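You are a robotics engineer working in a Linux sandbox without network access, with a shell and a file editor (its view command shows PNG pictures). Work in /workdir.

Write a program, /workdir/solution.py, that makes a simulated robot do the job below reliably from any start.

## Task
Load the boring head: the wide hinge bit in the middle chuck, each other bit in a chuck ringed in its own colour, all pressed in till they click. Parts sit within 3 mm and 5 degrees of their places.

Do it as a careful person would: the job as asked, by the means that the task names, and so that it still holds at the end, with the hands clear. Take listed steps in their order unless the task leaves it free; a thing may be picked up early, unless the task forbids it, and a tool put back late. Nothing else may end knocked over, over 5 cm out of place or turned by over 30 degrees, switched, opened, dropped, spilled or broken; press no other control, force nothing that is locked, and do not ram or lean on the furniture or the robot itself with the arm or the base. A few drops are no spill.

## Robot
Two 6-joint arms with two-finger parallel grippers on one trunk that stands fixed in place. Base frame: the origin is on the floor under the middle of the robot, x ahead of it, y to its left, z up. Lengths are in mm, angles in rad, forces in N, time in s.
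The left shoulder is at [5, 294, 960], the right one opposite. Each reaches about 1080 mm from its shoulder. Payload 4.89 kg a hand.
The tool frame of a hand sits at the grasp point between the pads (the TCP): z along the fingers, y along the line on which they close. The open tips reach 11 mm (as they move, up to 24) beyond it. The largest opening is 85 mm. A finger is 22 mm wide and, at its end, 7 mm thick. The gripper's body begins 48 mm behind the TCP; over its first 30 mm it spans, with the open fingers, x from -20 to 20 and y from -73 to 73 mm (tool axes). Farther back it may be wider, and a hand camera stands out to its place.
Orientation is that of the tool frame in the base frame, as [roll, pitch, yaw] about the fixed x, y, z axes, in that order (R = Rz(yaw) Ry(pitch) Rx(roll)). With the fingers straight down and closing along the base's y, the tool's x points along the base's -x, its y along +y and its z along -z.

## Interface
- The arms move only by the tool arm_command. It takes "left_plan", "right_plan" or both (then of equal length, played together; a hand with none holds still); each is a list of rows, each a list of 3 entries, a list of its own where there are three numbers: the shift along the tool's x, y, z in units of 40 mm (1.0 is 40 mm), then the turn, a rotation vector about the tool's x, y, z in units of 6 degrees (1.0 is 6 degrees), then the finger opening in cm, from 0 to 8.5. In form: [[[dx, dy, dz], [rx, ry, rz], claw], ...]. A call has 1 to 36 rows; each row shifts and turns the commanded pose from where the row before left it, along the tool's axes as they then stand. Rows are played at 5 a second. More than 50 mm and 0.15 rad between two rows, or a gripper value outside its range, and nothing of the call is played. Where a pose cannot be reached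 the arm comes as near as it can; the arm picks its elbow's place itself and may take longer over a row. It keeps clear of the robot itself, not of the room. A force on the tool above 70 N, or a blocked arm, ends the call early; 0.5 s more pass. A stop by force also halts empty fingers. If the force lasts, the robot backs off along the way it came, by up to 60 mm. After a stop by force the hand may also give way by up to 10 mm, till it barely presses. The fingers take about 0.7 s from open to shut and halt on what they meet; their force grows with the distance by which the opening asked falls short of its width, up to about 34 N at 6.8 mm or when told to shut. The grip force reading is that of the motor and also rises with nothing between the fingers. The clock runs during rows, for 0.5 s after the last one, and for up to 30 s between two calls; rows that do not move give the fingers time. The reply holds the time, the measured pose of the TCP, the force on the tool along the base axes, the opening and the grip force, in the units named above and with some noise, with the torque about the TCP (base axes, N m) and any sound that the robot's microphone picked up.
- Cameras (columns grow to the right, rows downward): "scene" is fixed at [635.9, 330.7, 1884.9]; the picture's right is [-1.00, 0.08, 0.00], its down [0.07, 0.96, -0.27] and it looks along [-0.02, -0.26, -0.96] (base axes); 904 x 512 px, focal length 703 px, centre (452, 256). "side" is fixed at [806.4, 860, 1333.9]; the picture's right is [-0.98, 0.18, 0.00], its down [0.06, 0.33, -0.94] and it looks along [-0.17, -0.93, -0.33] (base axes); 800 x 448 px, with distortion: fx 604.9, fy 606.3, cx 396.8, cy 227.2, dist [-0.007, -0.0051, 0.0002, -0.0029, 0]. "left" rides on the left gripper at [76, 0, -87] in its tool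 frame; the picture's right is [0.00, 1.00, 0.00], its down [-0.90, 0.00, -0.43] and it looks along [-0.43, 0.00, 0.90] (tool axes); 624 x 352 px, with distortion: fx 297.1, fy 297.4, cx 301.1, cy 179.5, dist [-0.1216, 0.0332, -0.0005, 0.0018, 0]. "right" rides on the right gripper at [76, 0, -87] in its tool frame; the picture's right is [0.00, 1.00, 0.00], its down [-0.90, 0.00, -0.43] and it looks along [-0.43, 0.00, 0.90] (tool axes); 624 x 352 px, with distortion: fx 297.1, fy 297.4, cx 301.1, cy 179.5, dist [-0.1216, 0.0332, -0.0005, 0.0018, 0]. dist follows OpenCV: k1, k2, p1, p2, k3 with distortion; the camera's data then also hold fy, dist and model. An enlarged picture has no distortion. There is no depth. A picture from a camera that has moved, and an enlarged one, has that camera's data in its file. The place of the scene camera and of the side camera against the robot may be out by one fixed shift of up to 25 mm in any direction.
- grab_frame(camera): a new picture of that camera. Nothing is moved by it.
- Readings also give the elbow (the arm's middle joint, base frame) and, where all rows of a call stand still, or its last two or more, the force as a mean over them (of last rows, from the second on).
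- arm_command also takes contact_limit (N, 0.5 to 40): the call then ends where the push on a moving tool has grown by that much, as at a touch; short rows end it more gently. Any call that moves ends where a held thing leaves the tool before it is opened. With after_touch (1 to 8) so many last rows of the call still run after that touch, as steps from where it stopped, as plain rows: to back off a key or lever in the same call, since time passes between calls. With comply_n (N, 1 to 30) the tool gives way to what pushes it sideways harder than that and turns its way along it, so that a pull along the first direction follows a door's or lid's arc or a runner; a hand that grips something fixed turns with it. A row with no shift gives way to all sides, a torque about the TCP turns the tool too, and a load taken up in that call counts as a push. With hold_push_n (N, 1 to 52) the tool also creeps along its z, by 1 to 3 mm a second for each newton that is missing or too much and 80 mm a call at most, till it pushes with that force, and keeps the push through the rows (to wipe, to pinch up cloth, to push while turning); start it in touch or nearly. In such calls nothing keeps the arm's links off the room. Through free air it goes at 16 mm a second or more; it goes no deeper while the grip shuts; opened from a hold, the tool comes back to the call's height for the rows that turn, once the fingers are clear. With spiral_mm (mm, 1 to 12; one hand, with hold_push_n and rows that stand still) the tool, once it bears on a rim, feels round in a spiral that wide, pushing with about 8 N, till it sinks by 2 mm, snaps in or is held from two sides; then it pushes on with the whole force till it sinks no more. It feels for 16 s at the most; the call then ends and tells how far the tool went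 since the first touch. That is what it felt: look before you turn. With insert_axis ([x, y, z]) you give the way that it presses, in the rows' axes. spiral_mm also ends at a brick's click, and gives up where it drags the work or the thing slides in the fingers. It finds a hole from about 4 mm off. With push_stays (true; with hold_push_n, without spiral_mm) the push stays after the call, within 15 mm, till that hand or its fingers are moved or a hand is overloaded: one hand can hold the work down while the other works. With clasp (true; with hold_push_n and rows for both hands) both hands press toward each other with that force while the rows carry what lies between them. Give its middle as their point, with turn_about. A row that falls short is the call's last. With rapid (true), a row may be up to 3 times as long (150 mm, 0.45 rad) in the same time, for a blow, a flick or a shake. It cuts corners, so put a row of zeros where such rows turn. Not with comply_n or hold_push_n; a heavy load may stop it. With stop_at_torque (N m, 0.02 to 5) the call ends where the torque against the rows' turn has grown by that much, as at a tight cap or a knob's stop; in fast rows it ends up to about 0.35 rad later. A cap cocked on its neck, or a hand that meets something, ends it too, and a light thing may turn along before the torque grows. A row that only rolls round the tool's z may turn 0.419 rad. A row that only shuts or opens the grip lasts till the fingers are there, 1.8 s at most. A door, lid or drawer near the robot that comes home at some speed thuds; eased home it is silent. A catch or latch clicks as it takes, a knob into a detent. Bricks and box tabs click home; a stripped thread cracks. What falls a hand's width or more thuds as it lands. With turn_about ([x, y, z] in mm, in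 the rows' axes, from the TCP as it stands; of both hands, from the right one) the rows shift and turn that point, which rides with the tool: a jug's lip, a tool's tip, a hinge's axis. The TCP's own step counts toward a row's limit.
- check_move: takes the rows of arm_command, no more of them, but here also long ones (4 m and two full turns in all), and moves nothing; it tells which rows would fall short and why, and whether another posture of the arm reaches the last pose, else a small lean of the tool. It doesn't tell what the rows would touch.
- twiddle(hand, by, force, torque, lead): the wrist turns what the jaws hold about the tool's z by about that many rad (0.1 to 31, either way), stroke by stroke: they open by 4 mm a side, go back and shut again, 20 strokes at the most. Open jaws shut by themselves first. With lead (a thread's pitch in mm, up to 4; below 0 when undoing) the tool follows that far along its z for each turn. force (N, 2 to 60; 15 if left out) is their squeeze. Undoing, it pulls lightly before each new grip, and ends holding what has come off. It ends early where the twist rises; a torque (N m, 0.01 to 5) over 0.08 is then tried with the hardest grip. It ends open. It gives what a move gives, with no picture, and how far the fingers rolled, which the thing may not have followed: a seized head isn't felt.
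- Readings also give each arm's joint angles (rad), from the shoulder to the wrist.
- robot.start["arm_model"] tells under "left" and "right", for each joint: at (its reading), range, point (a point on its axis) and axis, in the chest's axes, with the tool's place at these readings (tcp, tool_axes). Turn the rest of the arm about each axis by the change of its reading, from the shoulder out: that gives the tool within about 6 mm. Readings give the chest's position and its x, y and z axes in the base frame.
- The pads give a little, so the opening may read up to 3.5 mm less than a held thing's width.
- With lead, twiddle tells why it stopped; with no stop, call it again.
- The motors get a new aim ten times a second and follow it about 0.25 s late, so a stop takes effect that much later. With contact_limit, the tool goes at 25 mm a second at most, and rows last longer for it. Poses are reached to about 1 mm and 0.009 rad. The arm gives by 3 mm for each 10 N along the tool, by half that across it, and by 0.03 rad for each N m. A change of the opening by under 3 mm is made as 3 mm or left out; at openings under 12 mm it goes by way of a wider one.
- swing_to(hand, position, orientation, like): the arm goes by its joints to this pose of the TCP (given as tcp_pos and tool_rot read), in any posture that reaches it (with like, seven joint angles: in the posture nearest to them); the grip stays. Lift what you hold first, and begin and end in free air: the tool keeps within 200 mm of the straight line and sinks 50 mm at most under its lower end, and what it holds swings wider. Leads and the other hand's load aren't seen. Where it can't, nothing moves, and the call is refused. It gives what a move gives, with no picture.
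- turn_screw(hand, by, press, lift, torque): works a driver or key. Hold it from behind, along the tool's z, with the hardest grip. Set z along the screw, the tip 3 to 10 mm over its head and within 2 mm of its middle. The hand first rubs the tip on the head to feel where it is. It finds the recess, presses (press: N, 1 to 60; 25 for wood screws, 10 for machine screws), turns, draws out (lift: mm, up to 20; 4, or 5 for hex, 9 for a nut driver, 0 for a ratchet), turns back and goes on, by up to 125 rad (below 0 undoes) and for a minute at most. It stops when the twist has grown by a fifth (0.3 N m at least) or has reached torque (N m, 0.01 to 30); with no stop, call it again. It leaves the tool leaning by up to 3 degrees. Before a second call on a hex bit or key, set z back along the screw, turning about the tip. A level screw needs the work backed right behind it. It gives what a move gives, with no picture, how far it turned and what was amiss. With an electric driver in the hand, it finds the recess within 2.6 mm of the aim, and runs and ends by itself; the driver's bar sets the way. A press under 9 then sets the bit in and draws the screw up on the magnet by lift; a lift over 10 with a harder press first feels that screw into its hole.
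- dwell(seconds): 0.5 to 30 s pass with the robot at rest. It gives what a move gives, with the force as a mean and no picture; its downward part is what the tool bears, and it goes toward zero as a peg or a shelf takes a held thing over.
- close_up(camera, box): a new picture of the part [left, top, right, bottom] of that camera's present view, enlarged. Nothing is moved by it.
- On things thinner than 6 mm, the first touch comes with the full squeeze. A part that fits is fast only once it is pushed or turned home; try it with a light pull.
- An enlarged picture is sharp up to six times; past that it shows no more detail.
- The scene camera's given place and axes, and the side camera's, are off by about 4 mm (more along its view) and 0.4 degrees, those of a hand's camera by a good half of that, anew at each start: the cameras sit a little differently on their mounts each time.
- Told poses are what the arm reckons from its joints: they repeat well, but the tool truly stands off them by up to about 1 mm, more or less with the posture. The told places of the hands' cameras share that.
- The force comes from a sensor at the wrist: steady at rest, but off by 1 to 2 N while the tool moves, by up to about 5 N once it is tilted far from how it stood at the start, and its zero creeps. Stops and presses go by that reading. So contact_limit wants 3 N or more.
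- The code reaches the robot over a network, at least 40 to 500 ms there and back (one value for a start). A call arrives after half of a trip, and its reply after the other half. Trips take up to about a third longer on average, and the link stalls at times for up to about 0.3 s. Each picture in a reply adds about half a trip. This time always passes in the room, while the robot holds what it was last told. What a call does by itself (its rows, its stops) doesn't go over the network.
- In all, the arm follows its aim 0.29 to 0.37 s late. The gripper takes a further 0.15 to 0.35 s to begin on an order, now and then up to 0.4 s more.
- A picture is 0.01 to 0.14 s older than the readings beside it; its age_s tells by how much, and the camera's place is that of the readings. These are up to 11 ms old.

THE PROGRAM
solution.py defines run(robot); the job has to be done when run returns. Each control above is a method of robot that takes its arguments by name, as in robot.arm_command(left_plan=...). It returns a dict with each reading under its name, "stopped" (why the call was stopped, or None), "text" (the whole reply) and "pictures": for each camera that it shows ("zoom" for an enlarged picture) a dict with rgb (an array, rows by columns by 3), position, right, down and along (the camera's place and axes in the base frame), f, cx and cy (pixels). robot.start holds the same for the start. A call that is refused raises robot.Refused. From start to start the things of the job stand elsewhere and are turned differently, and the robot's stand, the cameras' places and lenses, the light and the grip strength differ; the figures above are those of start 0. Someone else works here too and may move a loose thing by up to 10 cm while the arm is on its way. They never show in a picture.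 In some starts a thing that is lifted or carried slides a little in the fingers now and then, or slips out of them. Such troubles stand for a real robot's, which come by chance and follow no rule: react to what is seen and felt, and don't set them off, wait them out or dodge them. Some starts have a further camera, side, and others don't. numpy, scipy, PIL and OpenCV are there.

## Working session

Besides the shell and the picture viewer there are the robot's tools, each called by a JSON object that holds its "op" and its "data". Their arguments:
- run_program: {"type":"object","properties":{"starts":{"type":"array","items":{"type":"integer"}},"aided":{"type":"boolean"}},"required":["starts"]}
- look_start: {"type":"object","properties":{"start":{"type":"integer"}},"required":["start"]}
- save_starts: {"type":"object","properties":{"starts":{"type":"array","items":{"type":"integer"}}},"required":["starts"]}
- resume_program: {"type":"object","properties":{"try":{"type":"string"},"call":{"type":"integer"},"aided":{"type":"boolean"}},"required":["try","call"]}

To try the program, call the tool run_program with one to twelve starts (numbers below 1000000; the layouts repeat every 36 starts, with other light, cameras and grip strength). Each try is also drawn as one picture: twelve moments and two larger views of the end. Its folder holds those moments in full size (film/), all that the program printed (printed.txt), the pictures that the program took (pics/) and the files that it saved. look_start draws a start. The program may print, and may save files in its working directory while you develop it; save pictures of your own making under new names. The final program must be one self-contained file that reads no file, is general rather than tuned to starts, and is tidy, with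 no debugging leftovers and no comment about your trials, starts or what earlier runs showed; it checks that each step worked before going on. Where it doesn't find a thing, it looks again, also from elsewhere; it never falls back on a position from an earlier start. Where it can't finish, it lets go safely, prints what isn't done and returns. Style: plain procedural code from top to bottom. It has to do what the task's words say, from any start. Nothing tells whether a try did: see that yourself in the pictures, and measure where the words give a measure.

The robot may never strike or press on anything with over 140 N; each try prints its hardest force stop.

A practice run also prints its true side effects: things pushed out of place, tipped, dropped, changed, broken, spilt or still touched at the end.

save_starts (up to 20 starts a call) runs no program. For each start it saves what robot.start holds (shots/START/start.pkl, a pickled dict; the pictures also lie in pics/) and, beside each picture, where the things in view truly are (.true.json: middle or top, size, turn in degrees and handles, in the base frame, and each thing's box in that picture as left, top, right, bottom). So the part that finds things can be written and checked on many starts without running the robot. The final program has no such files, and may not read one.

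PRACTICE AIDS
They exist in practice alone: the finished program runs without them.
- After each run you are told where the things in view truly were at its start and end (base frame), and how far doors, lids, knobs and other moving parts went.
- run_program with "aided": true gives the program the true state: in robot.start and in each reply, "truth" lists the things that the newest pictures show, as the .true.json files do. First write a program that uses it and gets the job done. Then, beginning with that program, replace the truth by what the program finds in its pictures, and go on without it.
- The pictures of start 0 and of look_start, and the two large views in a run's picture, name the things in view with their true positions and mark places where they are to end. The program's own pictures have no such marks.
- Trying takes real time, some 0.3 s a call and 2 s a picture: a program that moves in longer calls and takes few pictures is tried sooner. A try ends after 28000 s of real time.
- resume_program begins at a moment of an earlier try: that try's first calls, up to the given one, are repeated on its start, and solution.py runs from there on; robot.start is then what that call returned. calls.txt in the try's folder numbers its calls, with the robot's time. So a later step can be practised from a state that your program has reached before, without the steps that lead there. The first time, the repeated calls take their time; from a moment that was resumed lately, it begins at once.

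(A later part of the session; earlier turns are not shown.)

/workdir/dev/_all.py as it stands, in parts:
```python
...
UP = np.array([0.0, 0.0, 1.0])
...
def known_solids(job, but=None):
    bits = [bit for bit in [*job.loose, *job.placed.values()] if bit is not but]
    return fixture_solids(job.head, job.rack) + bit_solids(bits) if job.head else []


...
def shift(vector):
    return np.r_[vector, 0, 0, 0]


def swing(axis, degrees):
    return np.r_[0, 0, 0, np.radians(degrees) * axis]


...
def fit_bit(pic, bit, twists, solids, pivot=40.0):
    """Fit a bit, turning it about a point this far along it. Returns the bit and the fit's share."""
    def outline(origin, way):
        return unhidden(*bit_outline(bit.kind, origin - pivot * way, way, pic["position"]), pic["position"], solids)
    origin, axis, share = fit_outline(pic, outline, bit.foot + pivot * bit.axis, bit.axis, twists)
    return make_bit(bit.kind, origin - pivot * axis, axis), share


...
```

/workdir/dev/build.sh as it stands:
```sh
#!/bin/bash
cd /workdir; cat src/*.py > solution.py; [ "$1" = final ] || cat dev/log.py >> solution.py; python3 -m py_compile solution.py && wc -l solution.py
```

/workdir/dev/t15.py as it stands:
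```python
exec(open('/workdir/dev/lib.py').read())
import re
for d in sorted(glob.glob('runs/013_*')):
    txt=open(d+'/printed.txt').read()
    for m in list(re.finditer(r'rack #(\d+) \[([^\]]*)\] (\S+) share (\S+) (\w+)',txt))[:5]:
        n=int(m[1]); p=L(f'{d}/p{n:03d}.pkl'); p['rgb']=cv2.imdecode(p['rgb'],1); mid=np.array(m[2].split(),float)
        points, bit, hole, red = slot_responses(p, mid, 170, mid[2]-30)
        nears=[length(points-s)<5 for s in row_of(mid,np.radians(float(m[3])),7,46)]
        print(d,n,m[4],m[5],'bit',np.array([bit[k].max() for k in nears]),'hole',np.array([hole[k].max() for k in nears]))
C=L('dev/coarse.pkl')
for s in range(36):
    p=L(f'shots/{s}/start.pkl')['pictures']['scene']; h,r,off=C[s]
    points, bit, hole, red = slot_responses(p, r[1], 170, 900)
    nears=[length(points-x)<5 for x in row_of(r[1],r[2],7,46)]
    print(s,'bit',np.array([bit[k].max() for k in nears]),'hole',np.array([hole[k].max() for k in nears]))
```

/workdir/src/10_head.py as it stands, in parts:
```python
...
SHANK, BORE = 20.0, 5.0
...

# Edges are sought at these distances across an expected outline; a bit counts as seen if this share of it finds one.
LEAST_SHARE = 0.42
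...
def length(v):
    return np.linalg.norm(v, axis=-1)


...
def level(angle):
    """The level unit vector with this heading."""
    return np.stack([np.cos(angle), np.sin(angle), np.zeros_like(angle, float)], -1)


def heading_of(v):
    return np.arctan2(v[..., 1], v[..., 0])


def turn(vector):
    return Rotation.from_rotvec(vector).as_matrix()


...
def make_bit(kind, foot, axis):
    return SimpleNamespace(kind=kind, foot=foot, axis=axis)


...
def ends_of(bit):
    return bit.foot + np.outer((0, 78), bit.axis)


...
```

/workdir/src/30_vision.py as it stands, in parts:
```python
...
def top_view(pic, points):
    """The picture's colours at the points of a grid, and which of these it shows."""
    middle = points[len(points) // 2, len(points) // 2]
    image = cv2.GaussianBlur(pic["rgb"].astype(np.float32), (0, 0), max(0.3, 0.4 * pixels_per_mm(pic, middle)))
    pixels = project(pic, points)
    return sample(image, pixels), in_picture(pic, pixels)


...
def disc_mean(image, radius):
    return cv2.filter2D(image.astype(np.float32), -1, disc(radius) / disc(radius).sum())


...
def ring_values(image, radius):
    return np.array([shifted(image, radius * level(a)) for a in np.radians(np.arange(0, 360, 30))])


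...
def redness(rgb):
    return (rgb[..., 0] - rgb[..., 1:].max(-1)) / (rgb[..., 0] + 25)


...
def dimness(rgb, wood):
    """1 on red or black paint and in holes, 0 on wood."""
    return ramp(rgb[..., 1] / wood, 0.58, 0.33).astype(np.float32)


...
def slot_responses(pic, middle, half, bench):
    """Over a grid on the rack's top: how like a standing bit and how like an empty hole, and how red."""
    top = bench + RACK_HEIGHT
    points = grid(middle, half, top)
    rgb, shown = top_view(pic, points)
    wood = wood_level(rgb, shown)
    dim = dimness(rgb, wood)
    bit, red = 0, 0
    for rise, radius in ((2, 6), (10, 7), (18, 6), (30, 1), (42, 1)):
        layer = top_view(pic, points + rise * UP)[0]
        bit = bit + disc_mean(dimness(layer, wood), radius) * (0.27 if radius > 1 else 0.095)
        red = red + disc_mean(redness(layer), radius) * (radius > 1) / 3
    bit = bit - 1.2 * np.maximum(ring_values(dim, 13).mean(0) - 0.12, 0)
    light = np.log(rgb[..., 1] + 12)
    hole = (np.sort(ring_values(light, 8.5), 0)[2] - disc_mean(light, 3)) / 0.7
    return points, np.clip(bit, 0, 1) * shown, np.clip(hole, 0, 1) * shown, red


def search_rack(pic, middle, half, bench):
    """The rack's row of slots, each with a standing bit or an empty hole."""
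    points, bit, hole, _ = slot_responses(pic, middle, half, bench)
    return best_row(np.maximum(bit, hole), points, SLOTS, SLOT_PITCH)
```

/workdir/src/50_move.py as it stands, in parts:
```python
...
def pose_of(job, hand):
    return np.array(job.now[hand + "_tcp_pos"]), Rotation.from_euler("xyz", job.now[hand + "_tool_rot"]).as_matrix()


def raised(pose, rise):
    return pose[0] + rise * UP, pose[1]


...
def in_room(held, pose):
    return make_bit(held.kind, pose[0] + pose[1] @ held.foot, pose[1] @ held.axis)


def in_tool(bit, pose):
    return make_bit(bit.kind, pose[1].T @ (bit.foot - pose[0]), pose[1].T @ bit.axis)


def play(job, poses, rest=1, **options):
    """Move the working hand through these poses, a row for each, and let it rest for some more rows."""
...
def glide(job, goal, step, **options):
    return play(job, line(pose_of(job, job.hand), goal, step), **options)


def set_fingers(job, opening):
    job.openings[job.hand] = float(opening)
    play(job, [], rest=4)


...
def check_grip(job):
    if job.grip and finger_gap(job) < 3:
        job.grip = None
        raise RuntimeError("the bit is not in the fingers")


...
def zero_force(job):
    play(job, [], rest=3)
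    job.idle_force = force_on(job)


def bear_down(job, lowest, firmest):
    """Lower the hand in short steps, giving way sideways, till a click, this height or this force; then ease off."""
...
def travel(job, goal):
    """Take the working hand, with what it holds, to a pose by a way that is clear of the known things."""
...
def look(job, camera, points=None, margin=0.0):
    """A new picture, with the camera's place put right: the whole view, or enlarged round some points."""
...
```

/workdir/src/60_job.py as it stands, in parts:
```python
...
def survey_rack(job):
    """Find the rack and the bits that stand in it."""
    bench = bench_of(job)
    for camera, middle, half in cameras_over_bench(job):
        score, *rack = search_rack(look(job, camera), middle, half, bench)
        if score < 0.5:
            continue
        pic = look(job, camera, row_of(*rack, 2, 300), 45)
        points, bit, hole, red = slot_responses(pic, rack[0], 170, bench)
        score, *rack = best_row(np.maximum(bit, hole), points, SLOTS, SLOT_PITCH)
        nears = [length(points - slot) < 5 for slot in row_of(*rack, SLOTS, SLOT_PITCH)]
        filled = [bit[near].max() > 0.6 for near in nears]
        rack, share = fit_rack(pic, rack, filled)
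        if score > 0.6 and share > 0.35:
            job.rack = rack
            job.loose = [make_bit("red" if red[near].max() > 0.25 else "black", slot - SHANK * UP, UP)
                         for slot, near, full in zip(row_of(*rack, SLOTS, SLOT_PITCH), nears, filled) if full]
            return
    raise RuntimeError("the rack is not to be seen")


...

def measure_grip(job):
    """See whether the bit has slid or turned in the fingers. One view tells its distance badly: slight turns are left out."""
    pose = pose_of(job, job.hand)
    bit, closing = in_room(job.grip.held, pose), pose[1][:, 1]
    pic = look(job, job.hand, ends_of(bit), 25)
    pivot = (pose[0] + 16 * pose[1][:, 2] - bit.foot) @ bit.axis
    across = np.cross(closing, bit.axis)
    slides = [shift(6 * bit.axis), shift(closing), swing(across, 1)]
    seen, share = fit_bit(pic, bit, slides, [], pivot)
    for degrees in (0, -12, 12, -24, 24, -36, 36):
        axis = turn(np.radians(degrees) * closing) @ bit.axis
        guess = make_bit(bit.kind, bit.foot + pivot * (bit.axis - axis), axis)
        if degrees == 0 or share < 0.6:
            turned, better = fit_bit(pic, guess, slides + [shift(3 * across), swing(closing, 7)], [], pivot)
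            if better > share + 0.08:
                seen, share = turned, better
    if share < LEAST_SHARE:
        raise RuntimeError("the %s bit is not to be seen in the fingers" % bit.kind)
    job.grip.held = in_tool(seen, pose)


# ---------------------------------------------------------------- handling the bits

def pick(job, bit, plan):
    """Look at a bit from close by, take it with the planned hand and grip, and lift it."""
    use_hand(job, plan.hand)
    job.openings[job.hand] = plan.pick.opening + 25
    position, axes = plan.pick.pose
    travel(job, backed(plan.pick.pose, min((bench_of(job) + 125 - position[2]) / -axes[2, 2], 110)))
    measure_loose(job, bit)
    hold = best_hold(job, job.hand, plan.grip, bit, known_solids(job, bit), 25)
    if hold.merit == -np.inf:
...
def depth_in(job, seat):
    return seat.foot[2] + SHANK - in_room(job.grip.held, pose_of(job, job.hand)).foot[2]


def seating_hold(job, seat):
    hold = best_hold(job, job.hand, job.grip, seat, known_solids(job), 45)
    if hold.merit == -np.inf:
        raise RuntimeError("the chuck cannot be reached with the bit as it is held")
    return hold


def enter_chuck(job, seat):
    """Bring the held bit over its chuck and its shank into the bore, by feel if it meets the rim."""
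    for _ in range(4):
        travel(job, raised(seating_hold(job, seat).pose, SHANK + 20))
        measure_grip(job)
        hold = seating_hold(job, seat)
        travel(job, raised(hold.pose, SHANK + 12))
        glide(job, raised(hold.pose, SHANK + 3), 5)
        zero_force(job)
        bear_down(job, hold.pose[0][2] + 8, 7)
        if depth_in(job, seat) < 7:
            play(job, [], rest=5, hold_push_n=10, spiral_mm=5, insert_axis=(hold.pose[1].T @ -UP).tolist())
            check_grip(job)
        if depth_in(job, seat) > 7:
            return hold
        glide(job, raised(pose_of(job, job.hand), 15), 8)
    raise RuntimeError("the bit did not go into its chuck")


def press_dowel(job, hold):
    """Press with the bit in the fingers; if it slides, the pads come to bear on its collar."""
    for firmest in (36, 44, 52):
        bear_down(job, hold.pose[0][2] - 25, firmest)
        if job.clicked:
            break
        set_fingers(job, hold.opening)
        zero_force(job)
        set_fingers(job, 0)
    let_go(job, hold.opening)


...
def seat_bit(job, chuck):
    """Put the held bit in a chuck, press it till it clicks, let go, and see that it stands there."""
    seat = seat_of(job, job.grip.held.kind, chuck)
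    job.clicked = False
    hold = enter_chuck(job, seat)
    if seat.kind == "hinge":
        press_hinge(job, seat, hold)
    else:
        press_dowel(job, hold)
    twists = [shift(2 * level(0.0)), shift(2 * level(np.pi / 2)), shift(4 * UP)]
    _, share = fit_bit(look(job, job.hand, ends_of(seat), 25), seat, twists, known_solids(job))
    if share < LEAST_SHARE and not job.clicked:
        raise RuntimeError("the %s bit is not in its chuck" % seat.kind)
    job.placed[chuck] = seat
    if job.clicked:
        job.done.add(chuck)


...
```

View /workdir/dev/m.jpg

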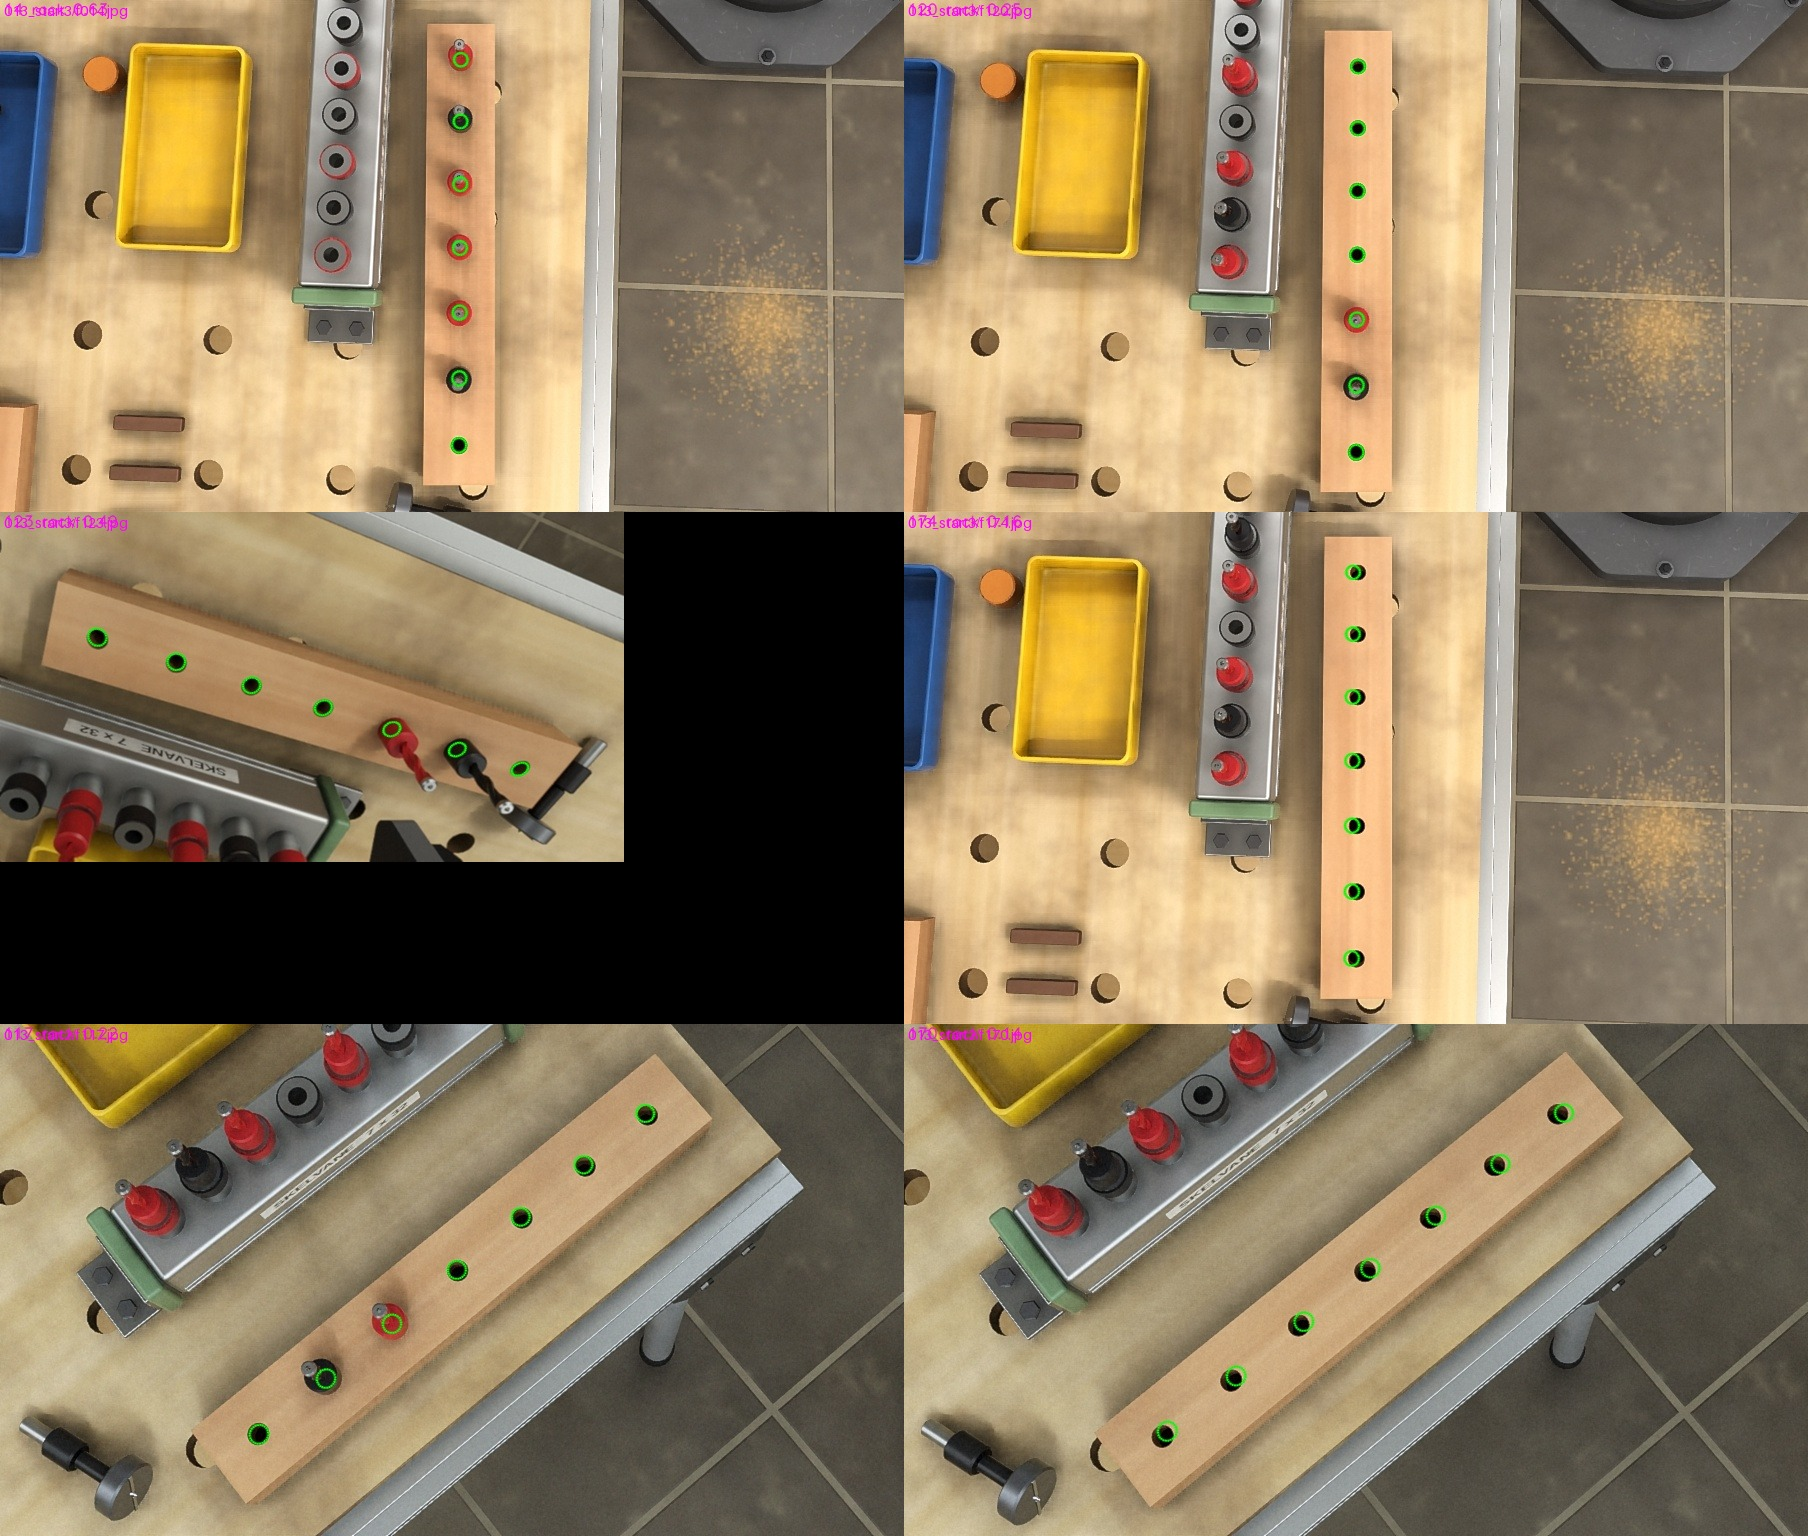

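```bash
cd /workdir && python3 - <<'E'
import re
s=open('src/30_vision.py').read()
old=s[s.index("    bit, red = 0, 0\n"):s.index("    light = np.log(rgb[..., 1] + 12)")]
new='''    collar = [top_view(pic, points + rise * UP)[0] for rise in (2, 10, 18)]
    bit = np.mean([ring_values(dimness(layer, wood), 6.7).mean(0) for layer in collar], 0)
    bit = bit - 1.2 * np.maximum(ring_values(dimness(rgb, wood), 14).mean(0) - 0.15, 0)
    red = disc_mean(np.mean([redness(layer) for layer in collar], 0), 7)
'''
s=s.replace(old,new).replace("    dim = dimness(rgb, wood)\n    collar","    collar")
open('src/30_vision.py','w').write(s)
E
cat >> dev/t15.py <<'E'
    sc,*rk=search_rack(p,h[1],380,900); print('      search %.2f'%sc, rk[0]-r[1], np.degrees(rk[1]-r[2]).round(1))
E
python3 dev/t15.py
```

```text
runs/013_start2 14 0.54 xxxxxxx bit [0.95 0.9  0.8  0.81 0.81 0.83 0.32] hole [0.44 0.44 0.33 0.43 0.5  0.51 1.  ]
runs/013_start2 117 0.22 xxxxxxx bit [0.31 0.31 0.33 0.33 0.81 0.85 0.32] hole [1.   1.   1.   1.   0.6  0.51 1.  ]
runs/013_start2 120 0.47 ooooxxo bit [0.24 0.26 0.28 0.29 0.97 0.98 0.24] hole [1.   1.   1.   1.   0.29 0.36 1.  ]
runs/013_start2 170 0.14 xxxxxxx bit [0.31 0.32 0.33 0.33 0.32 0.31 0.32] hole [1. 1. 1. 1. 1. 1. 1.]
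runs/013_start2 173 0.78 ooooooo bit [0.25 0.26 0.28 0.28 0.26 0.26 0.25] hole [1. 1. 1. 1. 1. 1. 1.]
runs/013_start3 14 0.63 xxxxxxx bit [0.92 0.83 0.95 1.   1.   0.96 0.33] hole [0.4  0.53 0.57 0.24 0.23 0.82 1.  ]
runs/013_start3 120 0.25 xxxxxxx bit [0.32 0.33 0.33 0.33 1.   0.96 0.33] hole [1.   1.   1.   1.   0.23 0.64 1.  ]
runs/013_start3 123 0.49 ooooxxo bit [0.3  0.31 0.28 0.27 0.96 0.93 0.19] hole [1.   1.   1.   1.   0.53 0.34 1.  ]
runs/013_start3 174 0.16 xxxxxxx bit [0.32 0.33 0.33 0.33 0.33 0.33 0.33] hole [1. 1. 1. 1. 1. 1. 1.]
runs/013_start3 177 0.87 ooooooo bit [0.29 0.29 0.29 0.26 0.25 0.21 0.2 ] hole [1. 1. 1. 1. 1. 1. 1.]
0 bit [0.95 0.99 0.95 0.96 0.92 0.98 0.28] hole [0.34 0.29 0.29 0.27 0.4  0.52 1.  ]
      search 0.94 [0. 2. 0.] -1.0
1 bit [0.93 1.   0.99 0.99 0.98 0.98 0.24] hole [0.47 0.25 0.31 0.47 0.65 0.53 1.  ]
      search 0.98 [0. 0. 0.] 0.0
2 bit [0.93 0.89 0.77 0.75 0.77 0.82 0.29] hole [0.23 0.46 0.45 0.6  0.57 0.51 1.  ]
      search 0.87 [1. 0. 0.] -1.0
3 bit [0.91 0.83 0.91 1.   0.99 0.91 0.29] hole [0.29 0.63 0.61 0.59 0.69 1.   1.  ]
      search 0.90 [-2.  1.  0.] 1.0
4 bit [0.86 0.97 0.8  0.7  0.66 0.95 0.25] hole [0.33 0.2  0.3  0.53 0.6  1.   1.  ]
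      search 0.84 [-1. -3.  0.] -1.0
5 bit [0.66 0.79 0.68 0.79 0.68 0.8  0.25] hole [0.7  1.   0.48 0.66 0.63 0.92 1.  ]
      search 0.77 [-3.  2.  0.] -1.0
6 bit [1.   1.   0.98 0.98 0.97 0.99 0.3 ] hole [0.35 0.28 0.41 0.61 0.61 0.59 1.  ]
      search 0.97 [-1.  0.  0.] -1.0
7 bit [0.92 1.   0.88 0.91 0.98 1.   0.33] hole [0.64 0.95 0.45 0.46 0.29 0.32 1.  ]
      search 0.92 [-2.  2.  0.] -1.0
8 bit [0.98 1.   0.99 0.98 0.89 0.81 0.28] hole [0.48 0.04 0.13 0.3  0.25 0.71 1.  ]
      search 0.93 [-2.  1.  0.] 0.0
9 bit [0.95 0.86 0.83 0.97 0.99 0.99 0.33] hole [0.18 0.31 0.39 0.6  0.49 1.   1.  ]
      search 0.89 [ 3. -1.  0.] 0.0
10 bit [0.72 0.9  0.83 0.76 0.77 0.88 0.28] hole [0.66 1.   0.86 0.64 0.74 0.46 1.  ]
      search 0.84 [-3.  2.  0.] -1.0
11 bit [0.95 1.   0.98 0.92 0.83 0.85 0.33] hole [0.58 0.01 0.25 0.14 0.34 1.   1.  ]
      search 0.92 [-1. -3.  0.] -1.0
12 bit [0.89 0.93 0.87 0.85 0.77 0.84 0.33] hole [0.45 0.98 0.72 0.81 0.74 0.58 1.  ]
      search 0.83 [0. 2. 0.] -1.0
13 bit [0.67 0.91 0.94 0.84 0.77 0.82 0.28] hole [0.53 1.   0.48 0.64 0.66 0.65 1.  ]
      search 0.83 [ 2. -3.  0.] 1.0
14 bit [0.96 0.98 0.99 0.99 1.   1.   0.3 ] hole [0.22 0.33 0.19 0.29 0.29 0.12 1.  ]
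      search 0.96 [ 0. -1.  0.] 0.0
15 bit [1.   1.   0.99 0.97 0.94 0.94 0.31] hole [0.25 0.29 0.47 0.53 0.55 0.73 1.  ]
      search 0.97 [1. 0. 0.] 0.0
16 bit [0.99 1.   0.98 0.91 0.84 0.8  0.27] hole [0.44 0.21 0.16 0.35 0.62 0.74 1.  ]
      search 0.89 [-2.  0.  0.] 0.0
17 bit [0.91 0.99 0.89 0.84 0.73 0.8  0.26] hole [0.5  0.19 0.31 0.37 0.35 0.94 1.  ]
      search 0.88 [-1.  0.  0.] 1.0
18 bit [0.96 0.9  0.88 0.84 0.76 0.83 0.25] hole [0.21 0.78 0.57 0.64 0.57 0.52 1.  ]
      search 0.87 [-1.  0.  0.] 0.0
19 bit [0.75 0.82 0.78 0.78 0.76 0.83 0.28] hole [0.43 0.69 0.56 0.52 0.63 0.55 1.  ]
      search 0.82 [ 1. -1.  0.] 0.0
20 bit [1.   1.   0.97 0.98 0.97 0.97 0.26] hole [0.6  0.25 0.42 0.54 0.64 0.65 1.  ]
      search 0.97 [-1.  0.  0.] 0.0
21 bit [0.93 0.96 0.96 0.94 0.95 0.99 0.33] hole [0.85 0.69 0.45 0.43 0.16 0.23 1.  ]
      search 0.92 [ 1. -1.  0.] 0.0
22 bit [0.79 0.91 0.84 0.93 0.91 0.88 0.29] hole [0.81 0.83 0.46 0.18 0.18 0.33 1.  ]
      search 0.89 [ 0. -1.  0.] 0.0
23 bit [0.77 0.83 0.85 0.84 0.83 0.93 0.3 ] hole [0.56 0.78 0.62 0.37 0.37 0.56 1.  ]
      search 0.85 [ 2. -1.  0.] 1.0
24 bit [0.65 0.99 0.98 0.83 0.76 0.84 0.25] hole [0.55 1.   0.67 0.55 0.58 0.6  1.  ]
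      search 0.84 [ 3. -2.  0.] 1.0
25 bit [0.96 1.   0.93 0.9  0.78 0.91 0.33] hole [0.38 0.31 0.16 0.25 0.3  0.89 1.  ]
      search 0.92 [-1. -2.  0.] -1.0
26 bit [0.82 0.84 0.94 0.98 0.99 1.   0.26] hole [0.68 0.66 0.39 0.26 0.34 0.21 1.  ]
      search 0.94 [1. 1. 0.] 0.0
27 bit [0.95 1.   0.98 0.97 0.97 0.98 0.32] hole [0.36 0.36 0.6  0.42 0.52 0.52 1.  ]
      search 0.96 [0. 0. 0.] 0.0
28 bit [0.9  0.97 0.96 0.97 0.96 0.99 0.3 ] hole [0.46 0.51 0.58 0.59 0.52 0.58 1.  ]
      search 0.97 [-1. -1.  0.] -1.0
29 bit [0.85 0.92 0.84 0.95 0.9  0.77 0.3 ] hole [0.42 0.84 0.72 0.78 0.59 1.   1.  ]
      search 0.85 [ 1. -2.  0.] 1.0
30 bit [0.87 0.94 0.96 0.99 0.99 1.   0.26] hole [0.28 0.48 0.34 0.23 0.19 0.22 1.  ]
      search 0.95 [0. 0. 0.] 0.0
31 bit [1.   1.   0.98 0.96 0.96 0.99 0.3 ] hole [0.36 0.28 0.58 0.68 0.66 0.65 1.  ]
      search 0.98 [-1. -1.  0.] 0.0
32 bit [0.92 0.86 0.82 0.9  0.87 0.83 0.31] hole [0.26 0.29 0.56 0.31 0.66 0.42 1.  ]
      search 0.88 [-2.  1.  0.] 0.0
33 bit [0.97 0.99 0.99 0.99 0.99 0.99 0.33] hole [0.42 0.46 0.59 0.49 0.72 0.51 1.  ]
      search 0.97 [-1. -1.  0.] 0.0
34 bit [0.92 0.93 0.93 0.95 0.91 0.95 0.3 ] hole [0.49 0.41 0.39 0.43 0.54 0.56 1.  ]
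      search 0.93 [-1.  0.  0.] 0.0
35 bit [0.89 0.87 0.88 0.98 0.95 0.86 0.33] hole [0.19 0.6  0.7  0.74 1.   1.   1.  ]
      search 0.90 [-2.  2.  0.] 0.0
```

```bash
cd /workdir && python3 - <<'E'
s=open('src/60_job.py').read()
s=s.replace("filled = [bit[near].max() > 0.6 for near in nears]","filled = [bit[near].max() > 0.5 for near in nears]")
old=s[s.index("def measure_grip(job):"):s.index("# ---------------------------------------------------------------- handling the bits")]
new='''def measure_grip(job):
    """See whether the bit has slid or turned in the fingers. One view tells its distance badly: slight turns are left out."""
    pose = pose_of(job, job.hand)
    bit, closing = in_room(job.grip.held, pose), pose[1][:, 1]
    pic = look(job, job.hand, ends_of(bit), 25)
    pivot = (pose[0] + 16 * pose[1][:, 2] - bit.foot) @ bit.axis
    across = np.cross(closing, bit.axis)
    slides = [shift(6 * bit.axis), shift(closing), swing(across, 1)]
    slid, slid_share = seen, share = fit_bit(pic, bit, slides, [], pivot)
    for degrees in (0, -12, 12, -24, 24, -36, 36):
        axis = turn(np.radians(degrees) * closing) @ bit.axis
        guess = make_bit(bit.kind, bit.foot + pivot * (bit.axis - axis), axis)
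        if degrees == 0 or share < 0.6:
            turned, better = fit_bit(pic, guess, slides + [shift(3 * across), swing(closing, 7)], [], pivot)
            marked = length(turned.foot - slid.foot) > 4.5 or length(turned.axis - slid.axis) > np.radians(3)
            if better > max(share, slid_share + (0.05 if marked else 0.2)):
                seen, share = turned, better
    if share < LEAST_SHARE:
        raise RuntimeError("the %s bit is not to be seen in the fingers" % bit.kind)
    job.grip.held = in_tool(seen, pose)


def seen_in_chuck(job, seat, proud):
    """Whether the hand's camera shows the bit upright in its chuck, about this far from home."""
    bit = make_bit(seat.kind, seat.foot + proud * UP, UP)
    twists = [shift(2 * level(0.0)), shift(2 * level(np.pi / 2)), shift(4 * UP), swing(level(0.0), 2), swing(level(np.pi / 2), 2)]
    seen, share = fit_bit(look(job, job.hand, ends_of(bit), 25), bit, twists, known_solids(job), SHANK)
    return share > LEAST_SHARE and length((seen.foot - seat.foot)[:2]) < 6 and seen.foot[2] - seat.foot[2] < SHANK - 3


'''
s=s.replace(old,new)
old=s[s.index("def enter_chuck(job, seat):"):s.index("def press_dowel")]
new='''def tap_for_bore(job, seat, hold):
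    """From just over the chuck, dip the shank at one spot after another till it goes in. Returns whether it did."""
    ahead, last = level(heading_of(hold.pose[1][:, 1]) + np.pi / 2), np.zeros(3)
    for along, across in TAPS:
        spot = along * ahead + across * np.cross(UP, ahead)
        nudge(job, [spot - last] * 1 + [np.zeros(3)] + [-DIP / 3 * UP] * 3, rest=3)
        check_grip(job)
        if depth_in(job, seat) > 3.5:
            return True
        nudge(job, [DIP / 2 * UP] * 2)
        last = spot
    return False


def enter_chuck(job, seat):
    """Bring the held bit over its chuck and its shank into the bore, as far as the detent."""
    for _ in range(4):
        travel(job, raised(seating_hold(job, seat).pose, SHANK + 20))
        measure_grip(job)
        hold = seating_hold(job, seat)
        travel(job, raised(hold.pose, SHANK + 12))
        glide(job, raised(hold.pose, SHANK + 3), 5)
        zero_force(job)
        if tap_for_bore(job, seat, hold):
            bear_down(job, hold.pose[0][2] + 8, 7)
            if depth_in(job, seat) > 7 and seen_in_chuck(job, seat, SHANK - depth_in(job, seat)):
                return hold
        glide(job, raised(pose_of(job, job.hand), depth_in(job, seat) + 15), 8)
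    raise RuntimeError("the bit did not go into its chuck")


'''
s=s.replace(old,new).replace("[spot - last] * 1 + [np.zeros(3)] + ","[spot - last, np.zeros(3)] + ")
old=s[s.index("    twists = [shift(2 * level(0.0)), shift(2 * level(np.pi / 2)), shift(4 * UP)]\n    _, share"):s.index("        raise RuntimeError(\"the %s bit is not in its chuck\"")]
s=s.replace(old,"    if not (seen_in_chuck(job, seat, 0) or job.clicked):\n")
open('src/60_job.py','w').write(s)

s=open('src/50_move.py').read()
s=s.replace('''def set_fingers(job, opening):''','''def nudge(job, steps, **options):
    position, axes = pose_of(job, job.hand)
    return play(job, [(position + shifted_by, axes) for shifted_by in np.cumsum(steps, 0)], **options)


def set_fingers(job, opening):''')
open('src/50_move.py','w').write(s)

s=open('src/10_head.py').read()
s=s.replace('''# Edges are sought''','''# A shank feels for its bore by dips this long, at these spots (along the hand's view, across it).
DIP = 10.5
TAPS = sorted(((1.8 * along, 1.8 * across) for along in range(-3, 4) for across in range(-2, 3)),
              key=lambda spot: np.hypot(spot[0], 1.6 * spot[1]))[:17]

# Edges are sought''')
open('src/10_head.py','w').write(s)
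E
dev/build.sh; (for i in $(seq 1 60); do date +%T; free -m | sed -n 2p; top -bn1 | sed -n 8,10p; sleep 30; done > /tmp/mon.txt 2>&1 &)
```

```text
1315 solution.py
```

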